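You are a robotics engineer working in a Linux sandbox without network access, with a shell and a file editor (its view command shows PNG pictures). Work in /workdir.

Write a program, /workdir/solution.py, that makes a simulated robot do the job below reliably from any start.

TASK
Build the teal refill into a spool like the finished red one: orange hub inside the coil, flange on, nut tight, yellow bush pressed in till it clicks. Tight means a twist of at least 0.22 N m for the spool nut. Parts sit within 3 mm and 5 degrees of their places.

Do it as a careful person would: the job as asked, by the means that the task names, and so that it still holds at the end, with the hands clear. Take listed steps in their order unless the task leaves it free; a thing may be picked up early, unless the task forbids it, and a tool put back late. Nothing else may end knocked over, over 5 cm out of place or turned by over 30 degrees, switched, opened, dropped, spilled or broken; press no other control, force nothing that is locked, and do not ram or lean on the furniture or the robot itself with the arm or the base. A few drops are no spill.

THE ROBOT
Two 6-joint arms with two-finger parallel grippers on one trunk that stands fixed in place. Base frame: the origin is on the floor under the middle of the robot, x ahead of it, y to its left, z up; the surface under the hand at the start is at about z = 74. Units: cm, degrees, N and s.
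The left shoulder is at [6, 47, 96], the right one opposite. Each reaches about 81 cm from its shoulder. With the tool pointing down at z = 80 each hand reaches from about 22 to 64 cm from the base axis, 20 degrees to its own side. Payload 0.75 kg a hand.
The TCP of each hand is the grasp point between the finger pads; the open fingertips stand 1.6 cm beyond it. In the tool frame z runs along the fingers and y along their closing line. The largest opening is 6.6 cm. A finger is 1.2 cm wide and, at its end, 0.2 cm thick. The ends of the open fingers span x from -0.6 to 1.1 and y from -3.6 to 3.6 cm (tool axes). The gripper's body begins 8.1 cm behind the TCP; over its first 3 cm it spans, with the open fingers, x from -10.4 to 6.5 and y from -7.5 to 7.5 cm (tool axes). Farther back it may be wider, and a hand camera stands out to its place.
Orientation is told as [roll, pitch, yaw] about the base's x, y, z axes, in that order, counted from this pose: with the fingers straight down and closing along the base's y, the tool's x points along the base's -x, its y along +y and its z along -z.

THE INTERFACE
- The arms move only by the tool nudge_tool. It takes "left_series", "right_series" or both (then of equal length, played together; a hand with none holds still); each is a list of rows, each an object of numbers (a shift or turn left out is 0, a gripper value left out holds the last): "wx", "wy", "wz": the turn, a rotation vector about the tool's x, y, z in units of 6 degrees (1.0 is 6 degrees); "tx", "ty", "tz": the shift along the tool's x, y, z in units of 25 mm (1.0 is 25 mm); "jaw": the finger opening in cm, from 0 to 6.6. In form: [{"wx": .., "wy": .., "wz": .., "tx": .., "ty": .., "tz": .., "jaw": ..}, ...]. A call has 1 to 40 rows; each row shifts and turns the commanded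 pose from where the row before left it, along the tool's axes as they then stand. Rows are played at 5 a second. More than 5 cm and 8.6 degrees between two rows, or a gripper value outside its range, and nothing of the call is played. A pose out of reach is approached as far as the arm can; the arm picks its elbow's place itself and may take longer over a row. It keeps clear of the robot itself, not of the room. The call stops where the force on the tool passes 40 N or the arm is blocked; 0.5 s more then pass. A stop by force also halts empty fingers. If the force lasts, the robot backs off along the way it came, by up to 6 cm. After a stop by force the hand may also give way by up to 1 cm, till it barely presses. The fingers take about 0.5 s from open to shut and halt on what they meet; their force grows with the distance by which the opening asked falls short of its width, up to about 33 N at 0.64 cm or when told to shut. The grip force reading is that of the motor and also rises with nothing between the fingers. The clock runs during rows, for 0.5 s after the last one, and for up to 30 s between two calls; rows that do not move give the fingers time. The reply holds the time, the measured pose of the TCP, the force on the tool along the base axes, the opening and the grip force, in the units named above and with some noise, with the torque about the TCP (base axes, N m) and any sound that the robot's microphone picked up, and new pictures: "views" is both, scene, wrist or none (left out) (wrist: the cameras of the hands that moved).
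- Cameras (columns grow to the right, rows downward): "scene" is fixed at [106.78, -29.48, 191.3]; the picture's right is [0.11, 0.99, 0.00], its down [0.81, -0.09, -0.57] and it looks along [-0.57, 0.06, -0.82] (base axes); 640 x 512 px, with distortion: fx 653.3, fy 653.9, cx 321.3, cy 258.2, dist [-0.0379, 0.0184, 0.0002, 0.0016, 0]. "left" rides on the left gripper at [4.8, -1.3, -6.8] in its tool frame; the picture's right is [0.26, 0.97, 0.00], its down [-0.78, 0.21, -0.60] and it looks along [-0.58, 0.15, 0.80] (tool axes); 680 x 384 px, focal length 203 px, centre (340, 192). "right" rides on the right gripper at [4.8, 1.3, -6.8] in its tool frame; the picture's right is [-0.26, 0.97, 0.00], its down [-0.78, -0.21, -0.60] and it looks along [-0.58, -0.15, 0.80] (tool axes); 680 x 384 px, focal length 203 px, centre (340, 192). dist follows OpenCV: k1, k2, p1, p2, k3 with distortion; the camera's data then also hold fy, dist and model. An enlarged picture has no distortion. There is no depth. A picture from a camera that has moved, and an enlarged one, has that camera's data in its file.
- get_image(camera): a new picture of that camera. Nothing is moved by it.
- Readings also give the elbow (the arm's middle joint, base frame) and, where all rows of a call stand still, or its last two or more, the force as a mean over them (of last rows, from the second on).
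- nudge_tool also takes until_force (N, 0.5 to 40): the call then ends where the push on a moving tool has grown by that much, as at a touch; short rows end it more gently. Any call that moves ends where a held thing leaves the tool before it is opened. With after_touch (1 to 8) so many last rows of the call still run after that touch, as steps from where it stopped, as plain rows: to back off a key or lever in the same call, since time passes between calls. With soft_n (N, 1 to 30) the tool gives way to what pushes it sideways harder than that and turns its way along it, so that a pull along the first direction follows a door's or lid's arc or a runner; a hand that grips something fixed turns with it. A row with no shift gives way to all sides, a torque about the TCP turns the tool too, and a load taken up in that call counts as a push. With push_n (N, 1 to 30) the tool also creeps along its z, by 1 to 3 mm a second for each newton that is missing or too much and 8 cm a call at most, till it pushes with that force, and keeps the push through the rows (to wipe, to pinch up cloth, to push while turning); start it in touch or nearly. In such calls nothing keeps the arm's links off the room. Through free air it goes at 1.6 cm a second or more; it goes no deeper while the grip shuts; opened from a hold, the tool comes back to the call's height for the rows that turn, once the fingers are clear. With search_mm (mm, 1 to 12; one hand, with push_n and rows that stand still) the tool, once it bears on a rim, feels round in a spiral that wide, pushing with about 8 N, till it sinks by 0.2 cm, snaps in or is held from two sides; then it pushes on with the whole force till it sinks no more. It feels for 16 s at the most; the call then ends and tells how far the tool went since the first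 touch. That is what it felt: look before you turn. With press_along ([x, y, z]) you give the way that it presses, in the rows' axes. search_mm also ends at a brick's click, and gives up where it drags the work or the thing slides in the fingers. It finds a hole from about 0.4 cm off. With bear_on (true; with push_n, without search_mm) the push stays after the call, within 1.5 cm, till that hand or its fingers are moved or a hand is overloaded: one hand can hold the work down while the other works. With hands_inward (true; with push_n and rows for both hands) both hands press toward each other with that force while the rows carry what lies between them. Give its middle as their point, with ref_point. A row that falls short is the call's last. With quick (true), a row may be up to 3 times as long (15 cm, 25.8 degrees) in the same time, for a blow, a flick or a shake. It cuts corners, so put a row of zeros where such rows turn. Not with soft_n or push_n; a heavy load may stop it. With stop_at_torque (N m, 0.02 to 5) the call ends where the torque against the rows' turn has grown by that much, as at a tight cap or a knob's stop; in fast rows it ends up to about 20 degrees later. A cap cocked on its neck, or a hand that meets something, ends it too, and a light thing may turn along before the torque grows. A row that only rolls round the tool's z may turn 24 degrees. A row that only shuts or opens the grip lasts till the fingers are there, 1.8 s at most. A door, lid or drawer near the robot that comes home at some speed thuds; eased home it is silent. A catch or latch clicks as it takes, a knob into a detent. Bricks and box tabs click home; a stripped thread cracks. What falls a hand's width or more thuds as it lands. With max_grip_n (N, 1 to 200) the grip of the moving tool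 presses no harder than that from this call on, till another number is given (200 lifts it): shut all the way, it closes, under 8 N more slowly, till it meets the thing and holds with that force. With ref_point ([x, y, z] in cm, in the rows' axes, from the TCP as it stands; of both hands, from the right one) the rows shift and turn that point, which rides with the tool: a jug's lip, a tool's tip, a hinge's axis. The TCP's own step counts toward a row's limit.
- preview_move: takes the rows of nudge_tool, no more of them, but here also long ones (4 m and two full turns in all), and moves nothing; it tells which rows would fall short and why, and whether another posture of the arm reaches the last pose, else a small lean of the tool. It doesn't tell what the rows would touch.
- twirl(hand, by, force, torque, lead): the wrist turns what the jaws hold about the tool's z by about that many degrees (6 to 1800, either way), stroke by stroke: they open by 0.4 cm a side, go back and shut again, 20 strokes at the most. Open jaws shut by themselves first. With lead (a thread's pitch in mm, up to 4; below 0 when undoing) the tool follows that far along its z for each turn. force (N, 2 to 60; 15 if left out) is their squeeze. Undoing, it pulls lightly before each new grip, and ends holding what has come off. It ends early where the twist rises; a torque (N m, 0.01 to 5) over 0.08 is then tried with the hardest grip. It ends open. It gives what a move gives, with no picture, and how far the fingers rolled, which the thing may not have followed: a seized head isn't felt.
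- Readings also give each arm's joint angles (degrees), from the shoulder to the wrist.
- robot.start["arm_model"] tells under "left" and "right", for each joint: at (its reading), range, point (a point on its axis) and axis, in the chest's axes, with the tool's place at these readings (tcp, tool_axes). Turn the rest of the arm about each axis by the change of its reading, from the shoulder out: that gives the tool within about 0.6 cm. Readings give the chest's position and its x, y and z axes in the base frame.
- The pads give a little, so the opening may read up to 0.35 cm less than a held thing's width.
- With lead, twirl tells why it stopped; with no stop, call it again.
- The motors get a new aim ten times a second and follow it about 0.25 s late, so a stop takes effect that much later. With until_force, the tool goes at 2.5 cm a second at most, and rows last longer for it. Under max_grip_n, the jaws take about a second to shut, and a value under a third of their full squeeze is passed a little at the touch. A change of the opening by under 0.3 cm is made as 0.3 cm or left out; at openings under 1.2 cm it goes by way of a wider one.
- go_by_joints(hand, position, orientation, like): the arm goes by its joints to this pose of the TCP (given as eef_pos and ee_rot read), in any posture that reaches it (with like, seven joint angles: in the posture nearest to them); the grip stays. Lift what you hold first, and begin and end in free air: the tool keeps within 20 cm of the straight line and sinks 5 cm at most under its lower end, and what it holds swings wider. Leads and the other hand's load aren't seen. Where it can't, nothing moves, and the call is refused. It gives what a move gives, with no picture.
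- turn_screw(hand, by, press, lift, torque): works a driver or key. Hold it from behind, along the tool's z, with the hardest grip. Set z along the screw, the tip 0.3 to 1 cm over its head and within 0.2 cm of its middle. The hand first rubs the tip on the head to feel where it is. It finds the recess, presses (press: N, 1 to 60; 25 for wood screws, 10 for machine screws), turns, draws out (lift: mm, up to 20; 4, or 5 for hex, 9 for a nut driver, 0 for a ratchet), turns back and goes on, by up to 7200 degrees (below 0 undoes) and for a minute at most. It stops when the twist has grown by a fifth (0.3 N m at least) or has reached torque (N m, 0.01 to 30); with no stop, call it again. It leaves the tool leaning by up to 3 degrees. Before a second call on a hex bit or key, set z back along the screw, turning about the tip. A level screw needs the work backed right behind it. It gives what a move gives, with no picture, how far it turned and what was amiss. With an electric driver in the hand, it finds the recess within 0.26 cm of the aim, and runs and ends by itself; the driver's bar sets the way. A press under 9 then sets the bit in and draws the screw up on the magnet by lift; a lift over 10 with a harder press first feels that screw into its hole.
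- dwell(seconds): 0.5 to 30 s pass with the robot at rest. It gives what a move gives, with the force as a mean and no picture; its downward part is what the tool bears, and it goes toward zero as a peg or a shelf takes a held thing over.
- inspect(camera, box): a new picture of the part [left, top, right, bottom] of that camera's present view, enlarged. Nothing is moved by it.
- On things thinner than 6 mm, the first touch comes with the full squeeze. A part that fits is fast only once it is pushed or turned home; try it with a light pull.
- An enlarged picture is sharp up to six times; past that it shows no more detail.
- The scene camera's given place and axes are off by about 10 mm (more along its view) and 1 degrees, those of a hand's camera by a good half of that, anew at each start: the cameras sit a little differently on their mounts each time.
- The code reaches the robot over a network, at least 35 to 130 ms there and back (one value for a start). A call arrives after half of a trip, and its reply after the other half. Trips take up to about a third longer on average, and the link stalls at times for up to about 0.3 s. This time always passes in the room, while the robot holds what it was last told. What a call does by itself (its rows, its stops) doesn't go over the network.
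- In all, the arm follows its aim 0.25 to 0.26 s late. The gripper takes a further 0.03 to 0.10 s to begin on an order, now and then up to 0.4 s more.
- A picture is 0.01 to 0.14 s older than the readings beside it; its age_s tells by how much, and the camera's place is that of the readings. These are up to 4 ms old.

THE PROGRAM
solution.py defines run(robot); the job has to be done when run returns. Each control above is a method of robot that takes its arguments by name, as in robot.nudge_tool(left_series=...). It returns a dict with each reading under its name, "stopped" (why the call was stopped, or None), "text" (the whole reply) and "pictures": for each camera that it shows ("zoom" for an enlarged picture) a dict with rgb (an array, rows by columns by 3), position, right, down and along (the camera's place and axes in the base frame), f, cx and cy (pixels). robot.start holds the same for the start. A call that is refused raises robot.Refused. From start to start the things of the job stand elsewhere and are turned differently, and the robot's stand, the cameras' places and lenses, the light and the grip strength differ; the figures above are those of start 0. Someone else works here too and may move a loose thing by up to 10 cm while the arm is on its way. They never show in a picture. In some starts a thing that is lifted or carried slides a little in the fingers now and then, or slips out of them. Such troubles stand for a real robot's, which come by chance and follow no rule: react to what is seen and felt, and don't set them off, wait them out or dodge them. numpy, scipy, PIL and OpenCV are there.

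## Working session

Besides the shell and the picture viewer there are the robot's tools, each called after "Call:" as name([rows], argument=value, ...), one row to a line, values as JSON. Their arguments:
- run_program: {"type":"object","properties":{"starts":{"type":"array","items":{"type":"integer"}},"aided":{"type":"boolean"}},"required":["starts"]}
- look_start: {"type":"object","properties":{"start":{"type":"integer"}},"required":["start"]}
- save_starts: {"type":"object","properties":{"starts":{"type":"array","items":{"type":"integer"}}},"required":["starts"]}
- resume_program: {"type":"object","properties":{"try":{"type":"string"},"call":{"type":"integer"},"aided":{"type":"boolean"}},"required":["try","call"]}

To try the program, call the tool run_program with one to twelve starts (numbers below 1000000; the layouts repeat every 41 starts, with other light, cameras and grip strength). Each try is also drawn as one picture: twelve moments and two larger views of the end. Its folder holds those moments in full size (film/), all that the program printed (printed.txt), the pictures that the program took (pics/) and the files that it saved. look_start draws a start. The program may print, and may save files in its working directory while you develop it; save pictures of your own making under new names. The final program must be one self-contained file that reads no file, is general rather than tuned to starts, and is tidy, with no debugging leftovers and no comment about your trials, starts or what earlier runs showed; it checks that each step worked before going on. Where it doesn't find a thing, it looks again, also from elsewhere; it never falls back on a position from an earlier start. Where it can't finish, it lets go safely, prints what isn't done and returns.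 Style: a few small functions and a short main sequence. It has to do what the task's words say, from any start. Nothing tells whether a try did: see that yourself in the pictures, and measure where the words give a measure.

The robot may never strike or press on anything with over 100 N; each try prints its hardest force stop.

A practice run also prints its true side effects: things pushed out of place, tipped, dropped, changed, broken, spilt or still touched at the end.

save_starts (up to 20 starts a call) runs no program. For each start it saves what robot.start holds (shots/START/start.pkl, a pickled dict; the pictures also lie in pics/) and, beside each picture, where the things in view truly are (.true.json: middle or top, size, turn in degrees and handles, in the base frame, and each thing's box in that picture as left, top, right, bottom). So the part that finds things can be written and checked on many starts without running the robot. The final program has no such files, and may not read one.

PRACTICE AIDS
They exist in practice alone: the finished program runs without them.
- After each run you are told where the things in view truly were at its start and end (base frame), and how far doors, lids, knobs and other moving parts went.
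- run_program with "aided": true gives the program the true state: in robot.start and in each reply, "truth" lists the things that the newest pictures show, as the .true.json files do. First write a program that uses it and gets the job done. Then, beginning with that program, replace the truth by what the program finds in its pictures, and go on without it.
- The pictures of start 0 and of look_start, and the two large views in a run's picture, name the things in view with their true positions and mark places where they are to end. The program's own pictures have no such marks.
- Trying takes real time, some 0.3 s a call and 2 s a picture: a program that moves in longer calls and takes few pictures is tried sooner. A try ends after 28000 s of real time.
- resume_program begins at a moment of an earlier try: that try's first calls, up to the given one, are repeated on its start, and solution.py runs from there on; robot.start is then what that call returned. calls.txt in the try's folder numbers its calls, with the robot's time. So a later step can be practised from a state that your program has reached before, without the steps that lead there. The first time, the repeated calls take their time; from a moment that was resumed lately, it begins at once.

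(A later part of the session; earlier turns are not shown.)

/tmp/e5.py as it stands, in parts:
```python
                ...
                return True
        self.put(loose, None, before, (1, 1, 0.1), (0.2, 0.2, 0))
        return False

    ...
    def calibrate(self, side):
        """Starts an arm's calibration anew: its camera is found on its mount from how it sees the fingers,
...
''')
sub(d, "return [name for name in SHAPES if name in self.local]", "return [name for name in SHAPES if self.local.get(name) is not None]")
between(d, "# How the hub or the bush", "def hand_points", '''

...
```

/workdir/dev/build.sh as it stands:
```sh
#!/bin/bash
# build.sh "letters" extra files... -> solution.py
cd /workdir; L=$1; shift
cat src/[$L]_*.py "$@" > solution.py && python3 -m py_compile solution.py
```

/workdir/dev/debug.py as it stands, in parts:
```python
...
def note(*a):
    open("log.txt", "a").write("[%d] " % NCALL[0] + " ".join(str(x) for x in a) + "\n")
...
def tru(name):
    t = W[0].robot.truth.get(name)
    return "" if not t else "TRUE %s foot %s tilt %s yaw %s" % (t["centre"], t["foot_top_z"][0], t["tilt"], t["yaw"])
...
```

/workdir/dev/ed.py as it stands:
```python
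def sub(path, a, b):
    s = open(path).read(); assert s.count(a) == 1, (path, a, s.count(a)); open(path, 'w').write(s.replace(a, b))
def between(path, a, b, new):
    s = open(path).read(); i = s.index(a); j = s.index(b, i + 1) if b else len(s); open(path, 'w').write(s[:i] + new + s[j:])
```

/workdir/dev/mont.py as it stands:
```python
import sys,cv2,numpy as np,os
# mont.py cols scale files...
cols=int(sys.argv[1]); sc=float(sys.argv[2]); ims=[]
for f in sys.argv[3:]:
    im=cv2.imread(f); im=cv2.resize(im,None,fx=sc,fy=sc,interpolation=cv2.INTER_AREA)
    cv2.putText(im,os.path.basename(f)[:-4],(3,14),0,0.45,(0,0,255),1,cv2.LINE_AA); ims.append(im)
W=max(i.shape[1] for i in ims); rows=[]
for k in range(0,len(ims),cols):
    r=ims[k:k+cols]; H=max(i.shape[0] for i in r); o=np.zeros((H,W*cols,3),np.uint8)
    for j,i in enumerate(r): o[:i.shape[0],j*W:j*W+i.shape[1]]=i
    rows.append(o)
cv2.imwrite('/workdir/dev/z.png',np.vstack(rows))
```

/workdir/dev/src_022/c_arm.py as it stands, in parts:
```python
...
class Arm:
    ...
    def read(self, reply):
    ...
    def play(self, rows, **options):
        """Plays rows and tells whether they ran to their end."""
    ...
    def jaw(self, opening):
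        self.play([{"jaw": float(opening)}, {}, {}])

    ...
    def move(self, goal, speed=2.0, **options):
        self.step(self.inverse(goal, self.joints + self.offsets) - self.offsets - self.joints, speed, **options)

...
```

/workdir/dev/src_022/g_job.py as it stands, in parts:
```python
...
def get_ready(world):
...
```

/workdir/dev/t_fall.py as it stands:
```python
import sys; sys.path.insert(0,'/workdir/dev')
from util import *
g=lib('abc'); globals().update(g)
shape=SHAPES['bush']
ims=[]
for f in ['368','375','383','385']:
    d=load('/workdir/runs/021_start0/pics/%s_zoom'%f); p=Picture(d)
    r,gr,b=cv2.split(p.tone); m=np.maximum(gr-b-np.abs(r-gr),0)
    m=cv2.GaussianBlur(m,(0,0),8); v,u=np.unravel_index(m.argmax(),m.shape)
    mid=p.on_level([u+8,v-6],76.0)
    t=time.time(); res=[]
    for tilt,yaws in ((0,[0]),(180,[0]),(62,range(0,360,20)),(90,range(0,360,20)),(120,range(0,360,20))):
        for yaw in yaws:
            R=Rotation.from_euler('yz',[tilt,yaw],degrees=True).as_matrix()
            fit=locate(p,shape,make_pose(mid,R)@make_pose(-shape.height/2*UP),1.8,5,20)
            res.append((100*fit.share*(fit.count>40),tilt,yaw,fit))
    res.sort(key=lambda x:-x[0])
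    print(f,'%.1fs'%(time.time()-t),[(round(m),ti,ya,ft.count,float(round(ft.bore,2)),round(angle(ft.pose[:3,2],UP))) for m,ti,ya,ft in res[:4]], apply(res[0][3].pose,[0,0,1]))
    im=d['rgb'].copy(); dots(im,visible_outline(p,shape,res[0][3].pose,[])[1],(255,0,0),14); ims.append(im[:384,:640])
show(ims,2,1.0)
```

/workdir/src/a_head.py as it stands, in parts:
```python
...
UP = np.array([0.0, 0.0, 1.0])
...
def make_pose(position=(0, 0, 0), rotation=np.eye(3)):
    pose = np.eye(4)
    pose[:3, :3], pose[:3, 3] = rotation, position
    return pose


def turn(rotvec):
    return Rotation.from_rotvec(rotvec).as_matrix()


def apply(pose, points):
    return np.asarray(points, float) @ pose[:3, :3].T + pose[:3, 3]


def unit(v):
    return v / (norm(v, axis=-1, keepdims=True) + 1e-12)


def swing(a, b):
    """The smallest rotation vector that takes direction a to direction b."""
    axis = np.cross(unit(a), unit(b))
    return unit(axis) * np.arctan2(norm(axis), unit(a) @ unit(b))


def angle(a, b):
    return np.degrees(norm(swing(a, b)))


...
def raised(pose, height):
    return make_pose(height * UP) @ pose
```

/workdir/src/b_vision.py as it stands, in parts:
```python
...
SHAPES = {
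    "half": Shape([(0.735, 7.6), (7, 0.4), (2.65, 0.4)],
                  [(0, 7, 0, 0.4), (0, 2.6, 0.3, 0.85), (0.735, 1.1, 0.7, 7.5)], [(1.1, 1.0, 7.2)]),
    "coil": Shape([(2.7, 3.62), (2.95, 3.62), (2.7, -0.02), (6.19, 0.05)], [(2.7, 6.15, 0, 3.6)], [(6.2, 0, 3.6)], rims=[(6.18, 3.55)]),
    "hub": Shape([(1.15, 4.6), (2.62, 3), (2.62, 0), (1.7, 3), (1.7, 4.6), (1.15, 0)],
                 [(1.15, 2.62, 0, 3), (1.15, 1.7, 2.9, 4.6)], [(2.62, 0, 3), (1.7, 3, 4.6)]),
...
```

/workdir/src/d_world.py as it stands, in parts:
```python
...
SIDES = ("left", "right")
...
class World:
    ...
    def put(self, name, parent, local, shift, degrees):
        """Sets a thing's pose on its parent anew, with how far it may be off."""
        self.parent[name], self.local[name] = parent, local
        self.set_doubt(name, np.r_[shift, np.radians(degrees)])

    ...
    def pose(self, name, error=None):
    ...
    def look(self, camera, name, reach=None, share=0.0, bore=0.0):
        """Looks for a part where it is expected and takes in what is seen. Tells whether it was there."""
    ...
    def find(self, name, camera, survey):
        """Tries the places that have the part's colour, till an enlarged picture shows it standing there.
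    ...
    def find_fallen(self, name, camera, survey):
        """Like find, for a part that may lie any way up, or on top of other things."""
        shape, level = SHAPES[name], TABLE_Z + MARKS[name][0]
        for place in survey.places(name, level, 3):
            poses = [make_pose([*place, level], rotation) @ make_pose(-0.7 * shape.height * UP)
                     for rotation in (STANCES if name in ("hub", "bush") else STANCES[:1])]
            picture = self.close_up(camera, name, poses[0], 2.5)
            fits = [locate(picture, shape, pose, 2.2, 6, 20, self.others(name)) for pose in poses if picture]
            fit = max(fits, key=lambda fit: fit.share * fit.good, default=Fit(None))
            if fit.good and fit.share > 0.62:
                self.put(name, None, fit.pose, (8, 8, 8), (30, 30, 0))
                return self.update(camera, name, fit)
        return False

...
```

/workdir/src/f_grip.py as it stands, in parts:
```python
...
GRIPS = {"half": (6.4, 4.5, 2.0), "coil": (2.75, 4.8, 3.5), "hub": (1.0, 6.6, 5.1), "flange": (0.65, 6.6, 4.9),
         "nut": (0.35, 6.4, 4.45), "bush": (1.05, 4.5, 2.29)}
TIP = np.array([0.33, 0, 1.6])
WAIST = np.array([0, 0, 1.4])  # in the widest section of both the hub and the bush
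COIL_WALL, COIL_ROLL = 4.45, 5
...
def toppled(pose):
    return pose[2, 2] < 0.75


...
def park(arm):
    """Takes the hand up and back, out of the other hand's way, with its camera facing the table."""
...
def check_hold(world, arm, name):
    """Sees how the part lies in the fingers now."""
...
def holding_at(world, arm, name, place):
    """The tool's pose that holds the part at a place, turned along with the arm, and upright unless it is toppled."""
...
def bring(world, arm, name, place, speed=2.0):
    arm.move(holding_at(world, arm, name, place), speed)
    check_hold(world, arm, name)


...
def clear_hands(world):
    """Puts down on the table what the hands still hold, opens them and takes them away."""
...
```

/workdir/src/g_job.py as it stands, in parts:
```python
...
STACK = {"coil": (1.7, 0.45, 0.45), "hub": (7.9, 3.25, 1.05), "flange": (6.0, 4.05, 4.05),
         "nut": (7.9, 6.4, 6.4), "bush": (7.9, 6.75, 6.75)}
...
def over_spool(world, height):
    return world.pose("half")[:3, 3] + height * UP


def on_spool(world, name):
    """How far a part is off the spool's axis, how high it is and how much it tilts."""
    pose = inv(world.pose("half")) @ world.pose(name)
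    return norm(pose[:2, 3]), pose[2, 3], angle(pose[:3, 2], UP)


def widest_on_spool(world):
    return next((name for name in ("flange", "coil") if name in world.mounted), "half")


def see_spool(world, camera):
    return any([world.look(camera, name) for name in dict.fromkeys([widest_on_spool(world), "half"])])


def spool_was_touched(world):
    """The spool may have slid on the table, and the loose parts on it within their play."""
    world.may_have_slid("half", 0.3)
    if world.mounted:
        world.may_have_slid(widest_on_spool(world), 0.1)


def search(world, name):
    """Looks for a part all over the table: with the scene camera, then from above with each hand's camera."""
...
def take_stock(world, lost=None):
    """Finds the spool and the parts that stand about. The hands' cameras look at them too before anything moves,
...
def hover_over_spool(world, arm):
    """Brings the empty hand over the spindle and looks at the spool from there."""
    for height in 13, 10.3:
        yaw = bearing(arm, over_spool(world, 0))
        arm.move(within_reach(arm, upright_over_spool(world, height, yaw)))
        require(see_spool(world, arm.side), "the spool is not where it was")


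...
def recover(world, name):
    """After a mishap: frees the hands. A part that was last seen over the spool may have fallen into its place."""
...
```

```bash
cd /workdir; python3 - <<'EOF'
s=open('/tmp/e5.py').read()
s=s.replace('''        self.put(loose, None, before, (1, 1, 0.1), (0.2, 0.2, 0))
''','''        if before is None:
            del self.local[loose]
        else:
            self.put(loose, None, before, (1, 1, 0.1), (0.2, 0.2, 0))
''')
s=s.replace('''sub(d, "return [name for name in SHAPES if name in self.local]", "return [name for name in SHAPES if self.local.get(name) is not None]")\n''','')
s+='''
f = "src/f_grip.py"
between(f, "    tip = place + (GRIPS[name][0] + corner)", "def clearance", """    if toppled(pose):
        tip = apply(pose, WAIST) + 0.6 * rotation[:, 2]
        tip[2] = max(tip[2], place[2] + 0.25 + corner)
        return make_pose(tip - rotation @ TIP, rotation)
    tip = (GRIPS[name][0] + corner) * UP - wall * COIL_WALL * unit(rotation[:, 1] * [1, 1, 0])
    return make_pose(place, turn(swing(UP, pose[:3, 2]))) @ make_pose(tip - rotation @ TIP, rotation)


""")
g = "src/g_job.py"
between(g, "def take_stock", "def fetch", """def get_ready(world):
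    for arm in world.arms.values():
        arm.jaw(6.6)
        park(arm)
    survey = world.survey("scene")
    for name in SHAPES:
        world.find(name, "scene", survey)
    for side in SIDES:
        world.calibrate(side)
    if "half" not in world.local:
        search(world, "half")


""")
sub(g, """    spin = np.arctan2(world.local[name][1, 0], world.local[name][0, 0])
""", """    spin = np.arctan2(*(inv(world.pose("half")) @ world.pose(name))[1::-1, 0])
""")
sub(g, """        search(world, name)
    if not sits_on_spool""", """        search(world, name)
    if on_spool(world, name)[0] < 2.5:
        hover_over_spool(world, arm, 6.6)
        world.look(arm.side, name)
    if not sits_on_spool""")
sub(g, """def hover_over_spool(world, arm):
    \\"\\"\\"Brings the empty hand over the spindle and looks at the spool from there.\\"\\"\\"
""", """def hover_over_spool(world, arm, opening):
    \\"\\"\\"Brings the empty hand over the spindle and looks at the spool from there.\\"\\"\\"
    arm.jaw(opening)
""")
sub(g, """    arm.jaw(6.4)
    hover_over_spool(world, arm)""", "    hover_over_spool(world, arm, 6.4)")
sub(g, """    arm.jaw(4.5)
    hover_over_spool(world, arm)""", "    hover_over_spool(world, arm, 4.5)")
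between(g, "def recover", "def attempt", """def recover(world, name, recalibrate):
    \\"\\"\\"After a mishap: frees the hands and looks for the part and the spool anew.\\"\\"\\"
    clear_hands(world)
    for side in SIDES if recalibrate else ():
        world.arms[side].jaw(6.6)
        world.calibrate(side)
    if name in STACK and name not in world.mounted:
        world.local.pop(name, None)
        search(world, name)
    spool_was_touched(world)
    if not see_spool(world, "scene"):
        search(world, widest_on_spool(world))


""")
sub(g, "recover(world, name)\\n            return", "recover(world, name, tried > 2)\\n            return")
sub(g, "        take_stock(world)\\n", "        get_ready(world)\\n")
sub("dev/debug.py", "take_stock=0, ", "")
sub("dev/debug.py", """    name = ([k for k, v in SHAPES""", """    if tilt == 20 and fit.share < 0.5 and pose[2, 2] < 0.9999: return fit
    name = ([k for k, v in SHAPES""")
sub("dev/lg.sh", "TAKE_STOCK", "RECOVER|STAND_UP")
'''
open('/tmp/e5.py','w').write(s)
EOF
python3 /tmp/e5.py && dev/build.sh abcdefg dev/debug.py && python3 dev/t_fall.py; sed -n 1,32p src/d_world.py
```

```text
368 12.0s [(63, 90, 300, 100, 0.44, 89), (47, 90, 280, 73, 0.55, 96), (44, 90, 100, 42, 0.62, 75), (42, 62, 120, 52, 0.33, 64)] [ 44.09 -21.75  76.51]
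375 12.8s [(86, 90, 300, 154, 0.89, 93), (85, 90, 280, 153, 0.89, 93), (40, 90, 100, 91, 0.0, 87), (39, 90, 120, 90, 0.0, 87)] [ 43.94 -21.54  75.18]
383 12.8s [(76, 90, 300, 145, 0.0, 90), (58, 120, 120, 73, 0.83, 99), (54, 120, 100, 65, 0.82, 99), (48, 62, 300, 58, 1.0, 76)] [ 43.27 -22.65  74.49]
385 13.5s [(77, 90, 300, 149, 0.0, 91), (57, 120, 120, 72, 0.96, 98), (54, 120, 100, 68, 0.95, 98), (50, 62, 300, 61, 1.0, 76)] [ 43.25 -22.64  74.53]

# ---------------------------------------------------------------- where everything is

SIDES = ("left", "right")
HAND_BODY = np.array([[x, y, -8.1] for x in np.linspace(-10.4, 6.5, 9) for y in np.linspace(-7.5, 7.5, 8)]
                     + [[x, y, -6.5] for x in (4, 6.5) for y in (-2, 0, 2)])


def stances(tilts):
    """The ways in which a part may lie with its axis at these tilts."""
    return [Rotation.from_euler("yz", [tilt, yaw], degrees=True).as_matrix() for tilt in tilts
            for yaw in range(0, 360, 20 if tilt > 45 else 45) if tilt % 180 or not yaw]


STANCES = {name: stances((0, 62, 90, 120, 180) if name in ("hub", "bush") else (0, 14, 28)) for name in SHAPES}


def hand_points(gap):
    """Points all over the fingers and the front of the gripper's body, in the tool's frame."""
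    return np.vstack([Fingers(gap).corners(sign, length) for sign in (-1, 1) for length in (2, 3.5, 5, 6.5)] + [HAND_BODY])


class World:
    """A Kalman filter over the arms' joint offsets, the cameras' mounts and the parts' poses.

    Each thing rides on a parent: a hand, the spool half or (None) the table.
    """

    def __init__(self, robot):
        self.robot = robot
        self.arms = {side: Arm(robot, side) for side in SIDES}
        names = [*SIDES, *(camera + " camera" for camera in (*SIDES, "scene")), *SHAPES]
```

```bash
cd /workdir; python3 - <<'EOF'
import sys; sys.path.insert(0, "dev")
from ed import *
sub("src/d_world.py", "key=lambda fit: fit.share * fit.good,", "key=lambda fit: fit.share * fit.count,")
EOF
cat > dev/drop.py <<'EOF'

# ---- practice only: lets each part fall once on its way to the spool
DROP = {"coil", "hub", "flange", "nut", "bush"}
_carry = carry_to_spool
def carry_to_spool(world, arm, name):
    if name in DROP:
        DROP.discard(name)
        rng = np.random.default_rng(int(abs(world.robot.start["left_eef_pos"][0]) * 100) + len(DROP))
        off = rng.choice([1.0, 0.6, 0.25]) * max(SHAPES[name].radius + 2.7, arm.gap + 2.5)
        above = over_spool(world, 9.6)
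        aside = holding_at(world, arm, name, above)[:3, :2] @ [2 * min(off / 5, 1), (1 if world.local[name][1, 3] > 1 else -1) * off]
        bring(world, arm, name, above + aside * [1, 1, 0])
        note("DROP", name, "off %.1f" % off)
        arm.play([{"jaw": 6.6}, {}, {}, {}, {}], max_grip_n=200)
        if name == "coil": arm.move(raised(arm.pose, 3))
        arm.jaw(0)
        check_hold(world, arm, name)
    return _carry(world, arm, name)
_search = search
def search(world, name):
    _search(world, name); P = world.pose(name)
    note("   FOUND", name, apply(P, [0, 0, SHAPES[name].height / 2]), "tilt %.0f" % angle(P[:3, 2], UP), tru(name))
_mts = move_to_spot
def move_to_spot(world, arm, name, *a):
    _mts(world, arm, name, *a); P = world.pose(name)
    note("   LAID", name, apply(P, [0, 0, SHAPES[name].height / 2]), "tilt %.0f" % angle(P[:3, 2], UP), tru(name))
EOF
sed -i 's/RECOVER|STAND_UP/RECOVER|STAND_UP|DROP|FOUND|LAID/' dev/lg.sh; dev/build.sh abcdefg dev/debug.py dev/drop.py
```

```text
(no output)
```

Call:
run_program(starts=[1,2,3,18], aided=true)

```text
start 1: the program ran to its end; ended at 1122 s after 845 calls; force stops 0; side effects: none; picture: runs/024_start1/film.png
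truly, at the start (base frame, cm): empty spool half middle [47.5, -23.9, 77.8], turned -85.0 degrees; teal refill coil middle [53.9, -6.6, 75.8], turned -75.0 degrees; orange hub middle [53.2, 12.5, 76.7], turned -81.0 degrees; top flange middle [48.5, -49.1, 74.9], turned 71.0 degrees; spool nut middle [46.0, 11.4, 75.1], turned -81.0 degrees; yellow bush middle [40.6, 10.6, 75.5], turned -81.0 degrees; purple parts tray middle [47.7, 11.7, 74.7], turned -81.0 degrees
truly, at the end (base frame, cm): empty spool half middle [45.1, -21.9, 77.8], turned 85.0 degrees; teal refill coil middle [45.1, -21.8, 76.2], turned 84.0 degrees; orange hub middle [45.1, -21.9, 77.3], turned 37.0 degrees; top flange middle [45.1, -21.9, 78.9], turned -50.0 degrees; spool nut middle [45.1, -21.9, 80.5], turned 23.0 degrees; yellow bush middle [43.4, -53.9, 75.0], turned -55.0 degrees; purple parts tray middle [47.8, 11.7, 74.7], turned -82.0 degrees
Stopped: the bush did not stay where it was set down. Not done: bush in the spindle, bush clicked home.

start 2: the program ran to its end; ended at 1214 s after 341 calls; force stops 0; side effects: none; picture: runs/024_start2/film.png
truly, at the start (base frame, cm): empty spool half middle [53.5, -32.4, 77.8], turned 97.0 degrees; teal refill coil middle [54.0, -7.7, 75.8], turned 86.0 degrees; orange hub middle [58.4, 7.7, 76.7], turned -84.0 degrees; top flange middle [60.2, -50.0, 74.9], turned -81.0 degrees; spool nut middle [51.2, 7.0, 75.1], turned -84.0 degrees; yellow bush middle [45.8, 6.4, 75.5], turned -84.0 degrees; purple parts tray middle [52.9, 7.2, 74.7], turned -84.0 degrees
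truly, at the end (base frame, cm): empty spool half middle [51.5, -35.7, 77.8], turned 100.0 degrees; teal refill coil middle [51.4, -35.6, 76.2], turned 65.0 degrees; orange hub middle [51.8, -50.2, 76.6], turned 129.0 degrees; top flange middle [60.2, -50.0, 74.9], turned -81.0 degrees; spool nut middle [51.2, 7.0, 75.1], turned -84.0 degrees; yellow bush middle [45.8, 6.4, 75.5], turned -84.0 degrees; purple parts tray middle [52.9, 7.1, 74.7], turned -84.0 degrees
Stopped: the hub cannot be found. Not done: hub inside the coil, flange on, nut on the spindle, nut tight, bush in the spindle, bush clicked home.

start 3: the program ran to its end; ended at 889 s after 642 calls; force stops 2, the hardest at 40 N; side effects: none; picture: runs/024_start3/film.png
truly, at the start (base frame, cm): empty spool half middle [37.0, -37.8, 77.8], turned 178.0 degrees; teal refill coil middle [44.0, -19.5, 75.8], turned 41.0 degrees; orange hub middle [42.3, -2.5, 76.7], turned -89.0 degrees; top flange middle [38.6, -61.7, 74.9], turned -115.0 degrees; spool nut middle [35.0, -2.7, 75.1], turned -89.0 degrees; yellow bush middle [29.6, -2.9, 75.5], turned -89.0 degrees; purple parts tray middle [36.8, -2.7, 74.7], turned -89.0 degrees
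truly, at the end (base frame, cm): empty spool half middle [38.8, -27.5, 77.8], turned -16.0 degrees; teal refill coil middle [38.8, -27.4, 76.2], turned -155.0 degrees; orange hub middle [38.8, -27.5, 77.3], turned 45.0 degrees; top flange middle [38.8, -27.5, 78.9], turned 102.0 degrees; spool nut middle [38.8, -27.5, 80.5], turned 50.0 degrees; yellow bush middle [42.2, -60.2, 75.0], turned 34.0 degrees; purple parts tray middle [36.8, -2.7, 74.7], turned -89.0 degrees; finished red spool middle [62.1, -46.6, 78.3], turned -97.0 degrees
Stopped: the bush is not where it was. Not done: bush in the spindle, bush clicked home.

start 18: the program ran to its end; ended at 884 s after 608 calls; force stops 0; side effects: none; picture: runs/024_start18/film.png
truly, at the start (base frame, cm): empty spool half middle [51.1, -33.0, 77.8], turned -90.0 degrees; teal refill coil middle [52.3, -15.0, 75.8], turned 172.0 degrees; orange hub middle [53.7, 2.1, 76.7], turned -84.0 degrees; top flange middle [43.3, -54.4, 74.9], turned -74.0 degrees; spool nut middle [46.4, 1.3, 75.1], turned -84.0 degrees; yellow bush middle [41.1, 0.7, 75.5], turned -84.0 degrees; purple parts tray middle [48.2, 1.5, 74.7], turned -84.0 degrees; finished red spool middle [70.9, -42.3, 78.3], turned -67.0 degrees
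truly, at the end (base frame, cm): 
Stopped: row 1 steps farther than a row can; nothing moved. Not done: bush in the spindle, bush clicked home.
The hands are not clear: row 1 steps farther than a row can; nothing moved.
```

```bash
cd /workdir; for s in 1 2; do echo "=== $s"; grep -E "TROUBLE|!!|FAILED|STAND_UP|DROP|FOUND|LAID|MOVE_TO" runs/024_start$s/log.txt | awk '{k=$1; if ($2=="TROUBLE" && k==p) next; p=($2=="TROUBLE")?k:""; print}' | sed 's/np.float64//g; s/\([0-9]\.[0-9][0-9]\)[0-9]*/\1/g' | cut -c1-140 | head -48; done
```

```text
=== 1
[45] DROP coil off 2.2
[48] TROUBLE in put_on the coil slipped out of the fingers
[53]    FOUND coil [ 53.24 -25.04  76.14] tilt 3 TRUE [53.0, -24.5, 76.1] foot 74.0 tilt 3 yaw -88.0
[76]    FOUND half [ 44.15 -23.94  77.81] tilt 0 TRUE [43.9, -23.6, 77.8] foot 74.0 tilt 0 yaw -85.0
[118] MOVE_TO_SPOT left hub ((0.0), 8, 0) [34.   -1.75 74.  ]
[149]    LAID hub [33.99 -1.99 76.42] tilt 0 TRUE [34.2, -0.9, 76.3] foot 74.0 tilt 0 yaw -106.0
[169] DROP hub off 4.5
[171] TROUBLE in put_on the hub slipped out of the fingers
[177]    FOUND hub [ 44.64 -28.62  80.52] tilt 0 TRUE [44.4, -28.1, 80.3] foot 78.0 tilt 0 yaw -140.0
[241] DROP flange off 2.4
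[243] TROUBLE in put_on the flange slipped out of the fingers
[249]    FOUND flange [ 45.17 -37.2   75.  ] tilt 2 TRUE [45.1, -37.0, 75.1] foot 74.0 tilt 2 yaw 103.0
[291]   !! nudge_tool {'push_n': 5, 'search_mm': 4} stopped in row 6 (right hand): it sank and bears again, or is held from two sides; the c
[323] MOVE_TO_SPOT left nut ((26.81), 0, 0) [33.5  -1.75 74.  ]
[354]    LAID nut [33.42 -2.03 74.4 ] tilt 1 TRUE [33.6, -1.3, 74.7] foot 74.0 tilt 0 yaw -104.0
[375] DROP nut off 4.1
[377] TROUBLE in put_on the nut slipped out of the fingers
[383]    FOUND nut [ 44.79 -28.21  79.02] tilt 1 TRUE [44.7, -28.1, 79.1] foot 78.4 tilt 0 yaw -143.0
[494] MOVE_TO_SPOT left bush ((0.0), 0, 0) [32.5  -1.75 74.  ]
[525]    LAID bush [32.5  -1.93 74.99] tilt 0 TRUE [32.6, -1.1, 75.0] foot 74.0 tilt 0 yaw -81.0
[546] DROP bush off 1.2
[548] TROUBLE in put_on the bush slipped out of the fingers
[554]    FOUND bush [ 44.45 -26.24  79.3 ] tilt 180 TRUE [44.4, -26.1, 79.4] foot 78.4 tilt 180 yaw 104.0
[556] STAND_UP bush
[557] MOVE_TO_SPOT right bush ((71.99), 0, 0) [ 47.   -49.25  74.  ] ((0.0), 0)
[589]    LAID bush [ 47.15 -49.23  74.86] tilt 180 TRUE [47.0, -49.2, 75.0] foot 74.0 tilt 180 yaw 2.0
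[589] MOVE_TO_SPOT right bush ((0.0), (-38.78), 0) [ 47.   -49.25  74.  ] (0, (50.78))
[592] TROUBLE in pick the bush is not where it was
[610]    FOUND bush [ 47.09 -49.4   74.95] tilt 179 TRUE [47.0, -49.2, 75.0] foot 74.0 tilt 180 yaw 2.0
[612] STAND_UP bush
[613] MOVE_TO_SPOT right bush ((-39.03), 0, 0) [ 42. -61.  74.] ((0.0), 0)
[647]    LAID bush [ 42.49 -61.4   74.83] tilt 180 TRUE [42.1, -61.1, 75.0] foot 74.0 tilt 180 yaw 23.0
[647] MOVE_TO_SPOT right bush ((-0.0), (-38.91), 0) [ 42. -61.  74.] (0, (50.91))
[678] TROUBLE in move_to_spot the bush did not stay where it was set down
[682]   !! nudge_tool {}  ["right hand out of reach, approached as far as the arm can: row 6 (row 6: the arm can't take that pose from this 
[696]    FOUND bush [ 42.31 -61.27  75.34] tilt 90 TRUE [42.1, -60.9, 75.2] foot 73.5 tilt 90 yaw 68.0
[698] STAND_UP bush
[699] MOVE_TO_SPOT right bush ((-0.86), 0, 0) [ 48.25 -45.5   74.  ] ((0.0), 0)
[701]   !! nudge_tool {}  ["right hand out of reach, approached as far as the arm can: row 3 (row 3: the arm can't take that pose from this 
[731]    LAID bush [ 47.94 -45.48  75.08] tilt 91 TRUE [47.8, -44.7, 75.2] foot 73.5 tilt 90 yaw 93.0
[731] MOVE_TO_SPOT right bush ((0.54), (-39.26), 0) [ 48.25 -45.5   74.  ] (0, (51.26))
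[756] TROUBLE in move_to_spot the bush did not stay where it was set down
[776]    FOUND bush [ 53.7  -41.47  74.89] tilt 179 TRUE [48.8, -45.2, 77.0] foot 76.0 tilt 1 yaw 160.0
[778] STAND_UP bush
[779] MOVE_TO_SPOT right bush ((33.18), 0, 0) [ 43.75 -55.    74.  ] ((90.0), 0)
[811]    LAID bush [ 44.32 -55.13  74.83] tilt 179 TRUE [43.9, -54.6, 75.0] foot 74.0 tilt 180 yaw 144.0
[811] MOVE_TO_SPOT right bush ((0.0), (-38.46), 0) [ 43.75 -55.    74.  ] (0, (50.46))
[841] TROUBLE in move_to_spot the bush did not stay where it was set down
=== 2
[45] DROP coil off 5.3
[48] TROUBLE in put_on the coil slipped out of the fingers
[53]    FOUND coil [ 56.16 -29.44  76.35] tilt 5 TRUE [55.4, -29.4, 76.4] foot 73.9 tilt 5 yaw 68.0
[84] TROUBLE in search the half cannot be found
[104]    FOUND coil [ 56.22 -29.37  76.34] tilt 5 TRUE [55.4, -29.4, 76.4] foot 73.9 tilt 5 yaw 68.0
[142] MOVE_TO_SPOT left hub ((0.0), 28, 0) [39.   -2.75 74.  ]
[171]    LAID hub [39.33 -3.38 76.51] tilt 0 TRUE [38.3, -3.3, 76.3] foot 74.0 tilt 0 yaw -104.0
[191] DROP hub off 1.9
[193] TROUBLE in put_on the hub slipped out of the fingers
[219] TROUBLE in search the hub cannot be found
[259] TROUBLE in search the hub cannot be found
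[299] TROUBLE in search the hub cannot be found
[339] TROUBLE in search the hub cannot be found
```

```bash
cd /workdir; d=runs/024_start1; grep -E "^\[(59[0-2]|73[1-9]|74[0-9]|75[0-6])\]" $d/log.txt | grep -v TROUBLE | sed 's/np.float64//g' | cut -c1-130; grep -E "^\[(59[0-2]|74[3-9]|75[0-6])\]" $d/calls.log | cut -c1-135
```

```text
[592]    fit236 wrist bush sh0.43 n82 b0.00 reach2.8 d[-0.09 -0.25 -0.73] tilt[-145.3    89.04]
[592]       REJECTED right bush
[592] RECOVER bush True
[731]    fit296 wrist bush sh0.87 n180 b0.00 reach2.0 d[-0.03  0.1   0.01] tilt[-4.17 90.47]
[731]    LAID bush [ 47.94 -45.48  75.08] tilt 91 TRUE [47.8, -44.7, 75.2] foot 73.5 tilt 90 yaw 93.0
[731] MOVE_TO_SPOT right bush ((0.5492445415058143), (-39.26063623975635), 0) [ 48.25 -45.5   74.  ] (0, (51.26063623975635))
[731] PICK right bush ((0.5492445415058143), (-39.26063623975635), 0)
[734]    fit297 wrist bush sh0.73 n91 b1.00 reach2.1 d[0.01 0.19 0.13] tilt[-4.76 92.08]
[736]    fit298 wrist bush sh0.78 n137 b0.85 reach0.5 d[ 0.08 -0.16 -0.07] tilt[-4.45 90.2 ]
[737]    settle 1: [-0.37 -0.09 -0.23] -> [ 0.02 -0.15  0.09] [ 0.4 -0.3 -0.5]
[739]    fit299 wrist bush sh0.81 n139 b0.90 reach0.4 d[-0.02  0.01 -0.04] tilt[-4.41 90.25]
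[741]    settle 2: [-0.12  0.14 -0.08] -> [-0.02 -0.04  0.16] [-0.   0.1 -0.1]
[744]    fit300 wrist bush sh0.91 n116 b0.94 reach1.1 d[-0.04  0.08  0.02] tilt[-4.81 90.68]
[746]    fit301 wrist bush sh0.90 n116 b0.97 reach0.7 d[-0.    0.01 -0.01] tilt[-5.06 90.56]
[749]    fit302 wrist bush sh0.92 n119 b0.95 reach0.7 d[ 0.03 -0.01 -0.  ] tilt[-0.26 -0.3 ]
[751]    fit303 wrist bush sh0.95 n123 b1.00 reach0.7 d[ 0.    0.01 -0.  ] tilt[ 0.26 -0.57]
[751] SET_DOWN right bush [ 48.25 -45.5   74.  ]
[756] RECOVER bush True
[590] t775.3 nudge r n3  p[47.4, -49.18, 86.89] r[3.5, 1.5, -13.5] F[3.5, 0.4, -5.5] T[-0.02, 0.09, 0.08] gap 4.47 gf 0.1
[591] t777.9 nudge r n10  p[48.03, -49.01, 86.19] r[0.2, 39.7, -10.6] F[-15.6, 1.2, 0.7] T[-0.11, -0.26, 0.02] gap 4.47 gf 0.2
[743] t980.9 nudge r n5  p[49.03, -44.33, 78.7] r[-0.4, 40.4, -4.8] F[18.9, -0.1, -8.3] T[-0.04, -0.28, -0.02] gap 2.23 gf 31.0
[745] t983.2 nudge r n6  p[49.01, -44.46, 85.66] r[-0.3, 40.4, -4.0] F[3.5, 0.5, -7.9] T[0.04, -0.27, -0.1] gap 2.23 gf 30.9
[747] t988.2 nudge r n20  p[48.11, -46.41, 87.49] r[12.5, -50.7, -16.0] F[2.7, -0.1, 3.1] T[-0.04, 0.29, 0.07] gap 2.23 gf 31.1
[748] t989.5 nudge r n3  p[47.63, -46.62, 85.92] r[10.8, -49.8, -15.0] F[2.1, 1.0, 4.4] T[0.03, 0.2, -0.07] gap 2.23 gf 31.0
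[750] t992.0 nudge r n7  p[48.09, -46.65, 77.92] r[10.0, -50.2, -14.1] F[-4.3, 0.9, 6.9] T[0.01, 0.25, -0.07] gap 2.23 gf 31.6
[752] t993.6 nudge r n3  p[48.2, -47.21, 78.02] r[9.8, -50.5, -14.9] F[2.1, 1.3, 3.1] T[0.01, -0.09, -0.14] gap 2.23 gf 30.9
[753] t994.6 nudge r n2  p[48.38, -47.4, 78.14] r[9.8, -50.8, -15.3] F[-2.2, 0.3, -9.8] T[-0.05, -0.23, -0.06] gap 2.23 gf 31.7
[754] t996.0 nudge r n3  p[48.41, -47.4, 78.14] r[9.6, -50.7, -15.1] F[-2.4, 0.1, -9.3] T[0.01, -0.22, 0.0] gap 3.63 gf 0.1
[755] t997.6 nudge r n5  p[48.67, -47.34, 81.38] r[10.5, -51.8, -15.4] F[6.5, 0.9, -10.2] T[0.03, -0.26, -0.08] gap 3.63 gf 0.0
[756] t999.4 nudge r n5  p[48.68, -46.98, 87.64] r[12.3, -53.0, -16.4] F[5.0, 0.0, -7.5] T[-0.01, -0.12, -0.08] gap 3.63 gf 0.0
```

```bash
cd /workdir; d=runs/024_start2; grep -E "^\[(19[3-9]|20[0-9]|21[0-9])\]" $d/log.txt | cut -c1-120 | head -30
```

```text
[193] TROUBLE in put_on the hub slipped out of the fingers
[193] RECOVER hub False
[197] SEARCH hub
[199]    fit107 scene hub sh0.25 n67 b0.30 reach2.2 d[-2.06 -5.64 -1.72] tilt[ 0.13 -0.68]
[200]    fit108 scene hub sh0.37 n87 b0.27 reach2.2 d[0.67 1.43 1.25] tilt[ 0.02 -0.08]
[201]    fit109 scene hub sh0.25 n72 b0.25 reach2.2 d[0.89 4.61 1.46] tilt[ 5.89 -4.74]
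[204]    fit110 wrist hub sh0.15 n42 b0.02 reach2.2 d[-0.3   2.49  2.2 ] tilt[ 0.68 -1.45]
[205]    fit111 wrist hub sh0.39 n47 b0.38 reach2.2 d[-0.84  0.55  1.11] tilt[5.6  0.43]
[205]    fit112 wrist hub sh0.83 n30 b0.00 reach2.2 d[ 2.79  1.63 -0.07] tilt[ 0.98 62.99]
[205]    fit113 wrist hub sh0.50 n28 b0.00 reach2.2 d[-2.33  0.92  3.89] tilt[21.92 65.89]
[205]    fit114 wrist hub sh0.65 n34 b1.00 reach2.2 d[-1.39  0.    0.84] tilt[83.19 -5.88]
[205]    fit115 wrist hub sh0.66 n37 b0.00 reach2.2 d[ 1.2  -0.14 -0.84] tilt[87.87  2.25]
[205]    fit116 wrist hub sh0.59 n29 b0.00 reach2.2 d[ 2.84  0.13 -2.6 ] tilt[117.15  17.38]
[206]    fit117 wrist hub sh0.42 n81 b0.37 reach2.2 d[ 0.35  0.02 -0.13] tilt[-0.06 -0.18]
[206]    fit118 wrist hub sh0.52 n12 b0.00 reach2.2 d[-1.55  0.17 -5.71] tilt[-70.94   6.29]
[210]    fit119 wrist hub sh0.26 n71 b0.27 reach2.2 d[-0.4  -1.28  3.86] tilt[ 0.04 -0.1 ]
[211]    fit120 wrist hub sh0.25 n70 b0.18 reach2.2 d[-0.21  0.26  1.97] tilt[-1.   -2.47]
[212]    fit121 wrist hub sh0.22 n63 b0.20 reach2.2 d[-2.1  -4.16  4.29] tilt[-0.44 -0.09]
[216]    fit122 wrist hub sh0.00 n0 b0.00 reach2.2 d[0. 0. 0.] tilt[0. 0.]
[217]    fit123 wrist hub sh0.26 n73 b0.07 reach2.2 d[-5.08  2.53  4.49] tilt[-2.55 -2.94]
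[218]    fit124 wrist hub sh0.25 n71 b0.50 reach2.2 d[ 1.67 -4.57 -1.23] tilt[1.66 1.75]
[219] TROUBLE in search the hub cannot be found
[219] TROUBLE in recover the hub cannot be found
[219] RECOVER hub True
```

```bash
cd /workdir; d=runs/024_start2; e=runs/024_start1; python3 dev/mont.py 3 0.65 $d/fit107.jpg $d/fit110.jpg $d/fit119.jpg $e/fit236.jpg $e/fit299.jpg $e/fit303.jpg; python3 - <<'EOF'
import re
for l in open('/workdir/runs/024_start1/calls.txt'):
    if l.split()[0] in ('750','752','753','754'): print(l[:200].strip())
EOF
ls runs/024_start1/film | head -20 | tr '\n' ' '
```

```text
750 992.0 s nudge_tool
752 993.6 s nudge_tool
753 994.6 s nudge_tool
754 996.0 s nudge_tool
00_0s.png 01_44s.png 02_82s.png 03_145s.png 04_239s.png 05_367s.png 06_511s.png 07_630s.png 08_719s.png 09_850s.png 10_973s.png 11_1122s.png 
```

View /workdir/dev/z.png

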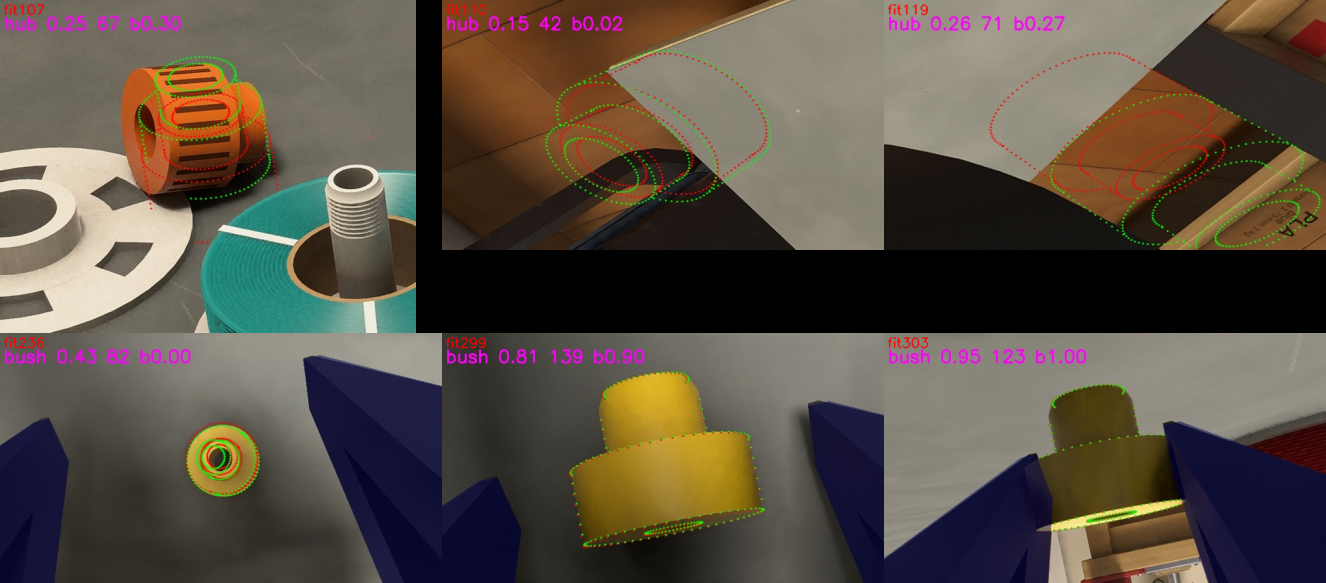

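```bash
cd /workdir; for s in 3 18; do echo "=== $s"; grep -E "TROUBLE|!!|FAILED|STAND_UP|DROP|FOUND|LAID|MOVE_TO" runs/024_start$s/log.txt | awk '{k=$1; if ($2=="TROUBLE" && k==p) next; p=($2=="TROUBLE")?k:""; print}' | sed 's/np.float64//g; s/\([0-9]\.[0-9][0-9]\)[0-9]*/\1/g' | cut -c1-135 | head -42; done; tail -5 runs/024_start18/calls.log | cut -c1-140; tail -3 runs/024_start18/log.txt | cut -c1-140
```

```text
=== 3
[43] DROP coil off 5.3
[46] TROUBLE in put_on the coil slipped out of the fingers
[51]    FOUND coil [ 37.34 -41.79  75.81] tilt 0 TRUE [37.0, -41.7, 75.8] foot 74.0 tilt 0 yaw 11.0
[55]    FOUND half [ 37.58 -28.43  77.79] tilt 0 TRUE [37.3, -28.3, 77.8] foot 74.0 tilt 0 yaw 174.0
[106] DROP hub off 1.9
[108] TROUBLE in put_on the hub slipped out of the fingers
[114]    FOUND hub [ 45.95 -46.38  76.47] tilt 0 TRUE [45.6, -46.4, 76.3] foot 74.0 tilt 0 yaw -141.0
[184] DROP flange off 5.8
[186] TROUBLE in put_on the flange slipped out of the fingers
[192]    FOUND flange [ 39.42 -40.04  77.06] tilt 19 TRUE [39.2, -40.0, 77.1] foot 73.6 tilt 19 yaw -70.0
[247] DROP nut off 1.7
[249] TROUBLE in put_on the nut slipped out of the fingers
[255]    FOUND nut [ 28.58 -39.46  74.2 ] tilt 0 TRUE [28.8, -39.1, 74.7] foot 74.0 tilt 0 yaw -126.0
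[350]   !! nudge_tool {'push_n': 12} stopped in row 4 (right hand): the force on the tool passed its limit at 40 N (the readings are fr
[382]   !! nudge_tool {'push_n': 22} stopped in row 3 (right hand): the force on the tool passed its limit at 40 N (the readings are fr
[425] DROP bush off 1.2
[427] TROUBLE in put_on the bush slipped out of the fingers
[433]    FOUND bush [ 40.9  -31.88  79.16] tilt 180 TRUE [40.9, -31.6, 79.4] foot 78.4 tilt 180 yaw -172.0
[435] STAND_UP bush
[436] MOVE_TO_SPOT right bush ((-51.11), 0, 0) [ 41.   -70.25  74.  ] ((0.0), 0)
[469]    LAID bush [ 41.27 -70.44  74.7 ] tilt 180 TRUE [41.1, -70.3, 75.0] foot 74.0 tilt 180 yaw 177.0
[469] MOVE_TO_SPOT right bush ((-0.0), (50.84), 0) [ 41.   -70.25  74.  ] (0, (-38.84))
[471] TROUBLE in pick the bush is not where it was
[475]   !! nudge_tool {}  ["right hand out of reach, approached as far as the arm can: row 5 (row 5: the arm can't take that pose from 
[488]    FOUND bush [ 41.26 -70.55  74.76] tilt 179 TRUE [41.1, -70.3, 75.0] foot 74.0 tilt 180 yaw 177.0
[490] STAND_UP bush
[491] MOVE_TO_SPOT right bush ((-41.22), 0, 0) [ 43.25 -56.75  74.  ] ((-90.0), 0)
[523]    LAID bush [ 43.53 -56.82  74.83] tilt 180 TRUE [43.5, -56.4, 75.0] foot 74.0 tilt 180 yaw 145.0
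[523] MOVE_TO_SPOT right bush ((0.0), (50.96), 0) [ 43.25 -56.75  74.  ] (0, (-38.96))
[525] TROUBLE in pick the bush is not where it was
[544]    FOUND bush [ 43.64 -56.65  74.77] tilt 179 TRUE [43.5, -56.4, 75.0] foot 74.0 tilt 180 yaw 145.0
[546] STAND_UP bush
[547] MOVE_TO_SPOT right bush ((-41.29), 0, 0) [ 36.75 -76.25  74.  ] ((-90.0), 0)
[579]    LAID bush [ 36.95 -76.27  74.76] tilt 180 TRUE [36.9, -76.0, 75.0] foot 74.0 tilt 180 yaw 66.0
[579] MOVE_TO_SPOT right bush ((0.0), (50.82), 0) [ 36.75 -76.25  74.  ] (0, (-38.82))
[581] TROUBLE in pick the bush is not where it was
[600]    FOUND bush [ 36.98 -76.45  74.7 ] tilt 179 TRUE [36.9, -76.0, 75.0] foot 74.0 tilt 180 yaw 66.0
[602] STAND_UP bush
[603] MOVE_TO_SPOT right bush ((-33.93), 0, 0) [ 42.25 -60.25  74.  ] ((-90.0), 0)
[635]    LAID bush [ 42.4  -60.39  74.8 ] tilt 180 TRUE [42.2, -60.2, 75.0] foot 74.0 tilt 180 yaw 34.0
[635] MOVE_TO_SPOT right bush ((-0.0), (50.89), 0) [ 42.25 -60.25  74.  ] (0, (-38.89))
[637] TROUBLE in pick the bush is not where it was
=== 18
[41]   !! nudge_tool {} stopped in row 5 (right hand): the held thing left the tool; the commanded pose is now the measured one []
[41] TROUBLE in pick the right hand was stopped: stopped in row 5 (right hand): the held thing left the tool; the commanded pose is now
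[46]    FOUND coil [ 53.57 -16.67  75.77] tilt 0 TRUE [52.9, -16.3, 75.8] foot 74.0 tilt 0 yaw 156.0
[68] DROP coil off 5.3
[71] TROUBLE in put_on the coil slipped out of the fingers
[88]    FOUND coil [ 52.18 -34.94  76.42] tilt 5 TRUE [51.5, -34.8, 76.3] foot 73.8 tilt 5 yaw 148.0
[94]    FOUND half [ 55.35 -42.2   77.8 ] tilt 0 TRUE [54.8, -41.9, 77.8] foot 74.0 tilt 0 yaw -90.0
[132] MOVE_TO_SPOT left hub ((0.0), 28, 0) [34. -6. 74.]
[162]    LAID hub [34.72 -6.   76.34] tilt 0 TRUE [34.7, -5.4, 76.3] foot 74.0 tilt 0 yaw -104.0
[169] TROUBLE in pick the hub is not where it was
[177]    FOUND hub [34.46  1.47 76.37] tilt 0 TRUE [33.7, 1.7, 76.3] foot 74.0 tilt 0 yaw -104.0
[198] DROP hub off 1.9
[200] TROUBLE in put_on the hub slipped out of the fingers
[220]    FOUND hub [ 49.06 -58.    76.96] tilt 0 TRUE [48.3, -58.0, 76.7] foot 74.4 tilt 0 yaw -164.0
[283] DROP flange off 9.7
[285] TROUBLE in put_on the flange slipped out of the fingers
[291]    FOUND flange [ 54.53 -54.33  76.99] tilt 19 TRUE [54.0, -53.9, 77.0] foot 73.2 tilt 19 yaw -65.0
[350] DROP nut off 1.7
[352] TROUBLE in put_on the nut slipped out of the fingers
[358]    FOUND nut [ 52.8  -45.24  79.81] tilt 24 TRUE [52.2, -44.7, 80.0] foot 78.2 tilt 24 yaw -125.0
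[489] DROP bush off 1.2
[491] TROUBLE in put_on the bush slipped out of the fingers
[497]    FOUND bush [ 55.29 -46.24  79.32] tilt 179 TRUE [54.7, -45.8, 79.4] foot 78.4 tilt 180 yaw 88.0
[499] STAND_UP bush
[500] MOVE_TO_SPOT right bush ((21.24), 0, 0) [ 43.75 -66.5   74.  ] ((0.0), 0)
[535]    LAID bush [ 43.96 -66.67  74.84] tilt 180 TRUE [43.6, -66.7, 75.0] foot 74.0 tilt 180 yaw 39.0
[535] MOVE_TO_SPOT right bush ((0.0), (50.85), 0) [ 43.75 -66.5   74.  ] (0, (-38.85))
[537] TROUBLE in pick the bush is not where it was
[541]   !! nudge_tool {}  ["right hand out of reach, approached as far as the arm can: row 5 (row 5: the arm can't take that pose from 
[555]    FOUND bush [ 44.17 -67.3   74.76] tilt 179 TRUE [43.6, -66.7, 75.0] foot 74.0 tilt 180 yaw 39.0
[557] STAND_UP bush
[558] MOVE_TO_SPOT right bush ((-26.12), 0, 0) [ 42.5  -25.25  74.  ] ((-90.0), 0)
[562]   !! nudge_tool {}  ["right hand out of reach, approached as far as the arm can: row 2 (row 2: the arm can't take that pose from 
[576]    FOUND bush [ 44.18 -67.27  74.78] tilt 179 TRUE [43.6, -66.7, 75.0] foot 74.0 tilt 180 yaw 39.0
[578] STAND_UP bush
[579] MOVE_TO_SPOT right bush ((-24.85), 0, 0) [ 42.25 -25.    74.  ] ((-90.0), 0)
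[597]    FOUND bush [ 44.15 -67.33  74.73] tilt 179 TRUE [43.6, -66.7, 75.0] foot 74.0 tilt 180 yaw 39.0
[599] STAND_UP bush
[600] MOVE_TO_SPOT right bush ((-26.07), 0, 0) [ 42.25 -25.    74.  ] ((-90.0), 0)
[590] t858.0 nudge r n3  p[20.47, -34.01, 94.02] r[-4.3, -22.2, 70.2] F[0.1, -0.3, -3.1] T[-0.19, 0.1, 0.06] gap 6.6 gf 0.1
[601] t878.8 nudge r n3  p[20.57, -33.97, 94.15] r[-4.5, -22.5, 70.4] F[0.9, 0.3, -2.6] T[0.07, -0.16, -0.03] gap 4.5 gf 0.1
[602] t880.2 nudge l n3  p[29.53, 34.58, 98.28] r[1.6, -18.6, -31.0] F[0.0, 0.6, -0.2] T[-0.02, 0.01, 0.02] gap 6.42 gf 0.0
[603] t881.6 nudge r n3  p[20.56, -33.97, 94.15] r[-4.5, -22.5, 70.4] F[0.6, 1.1, -0.3] T[0.01, -0.13, -0.02] gap 5.9 gf 0.0
[604] t884.1 nudge r n9  p[20.49, -33.95, 94.21] r[-13.1, 18.9, -157.4] F[4.1, 4.0, -0.8] T[-0.09, 0.0, 0.04] gap 5.9 gf 0.0
[599] STAND_UP bush
[600] MOVE_TO_SPOT right bush (np.float64(-26.076836082690534), 0, 0) [ 42.25 -25.    74.  ] (np.float64(-90.0), 0)
[600] PICK right bush (np.float64(-26.076836082690534), 0, 0)
```

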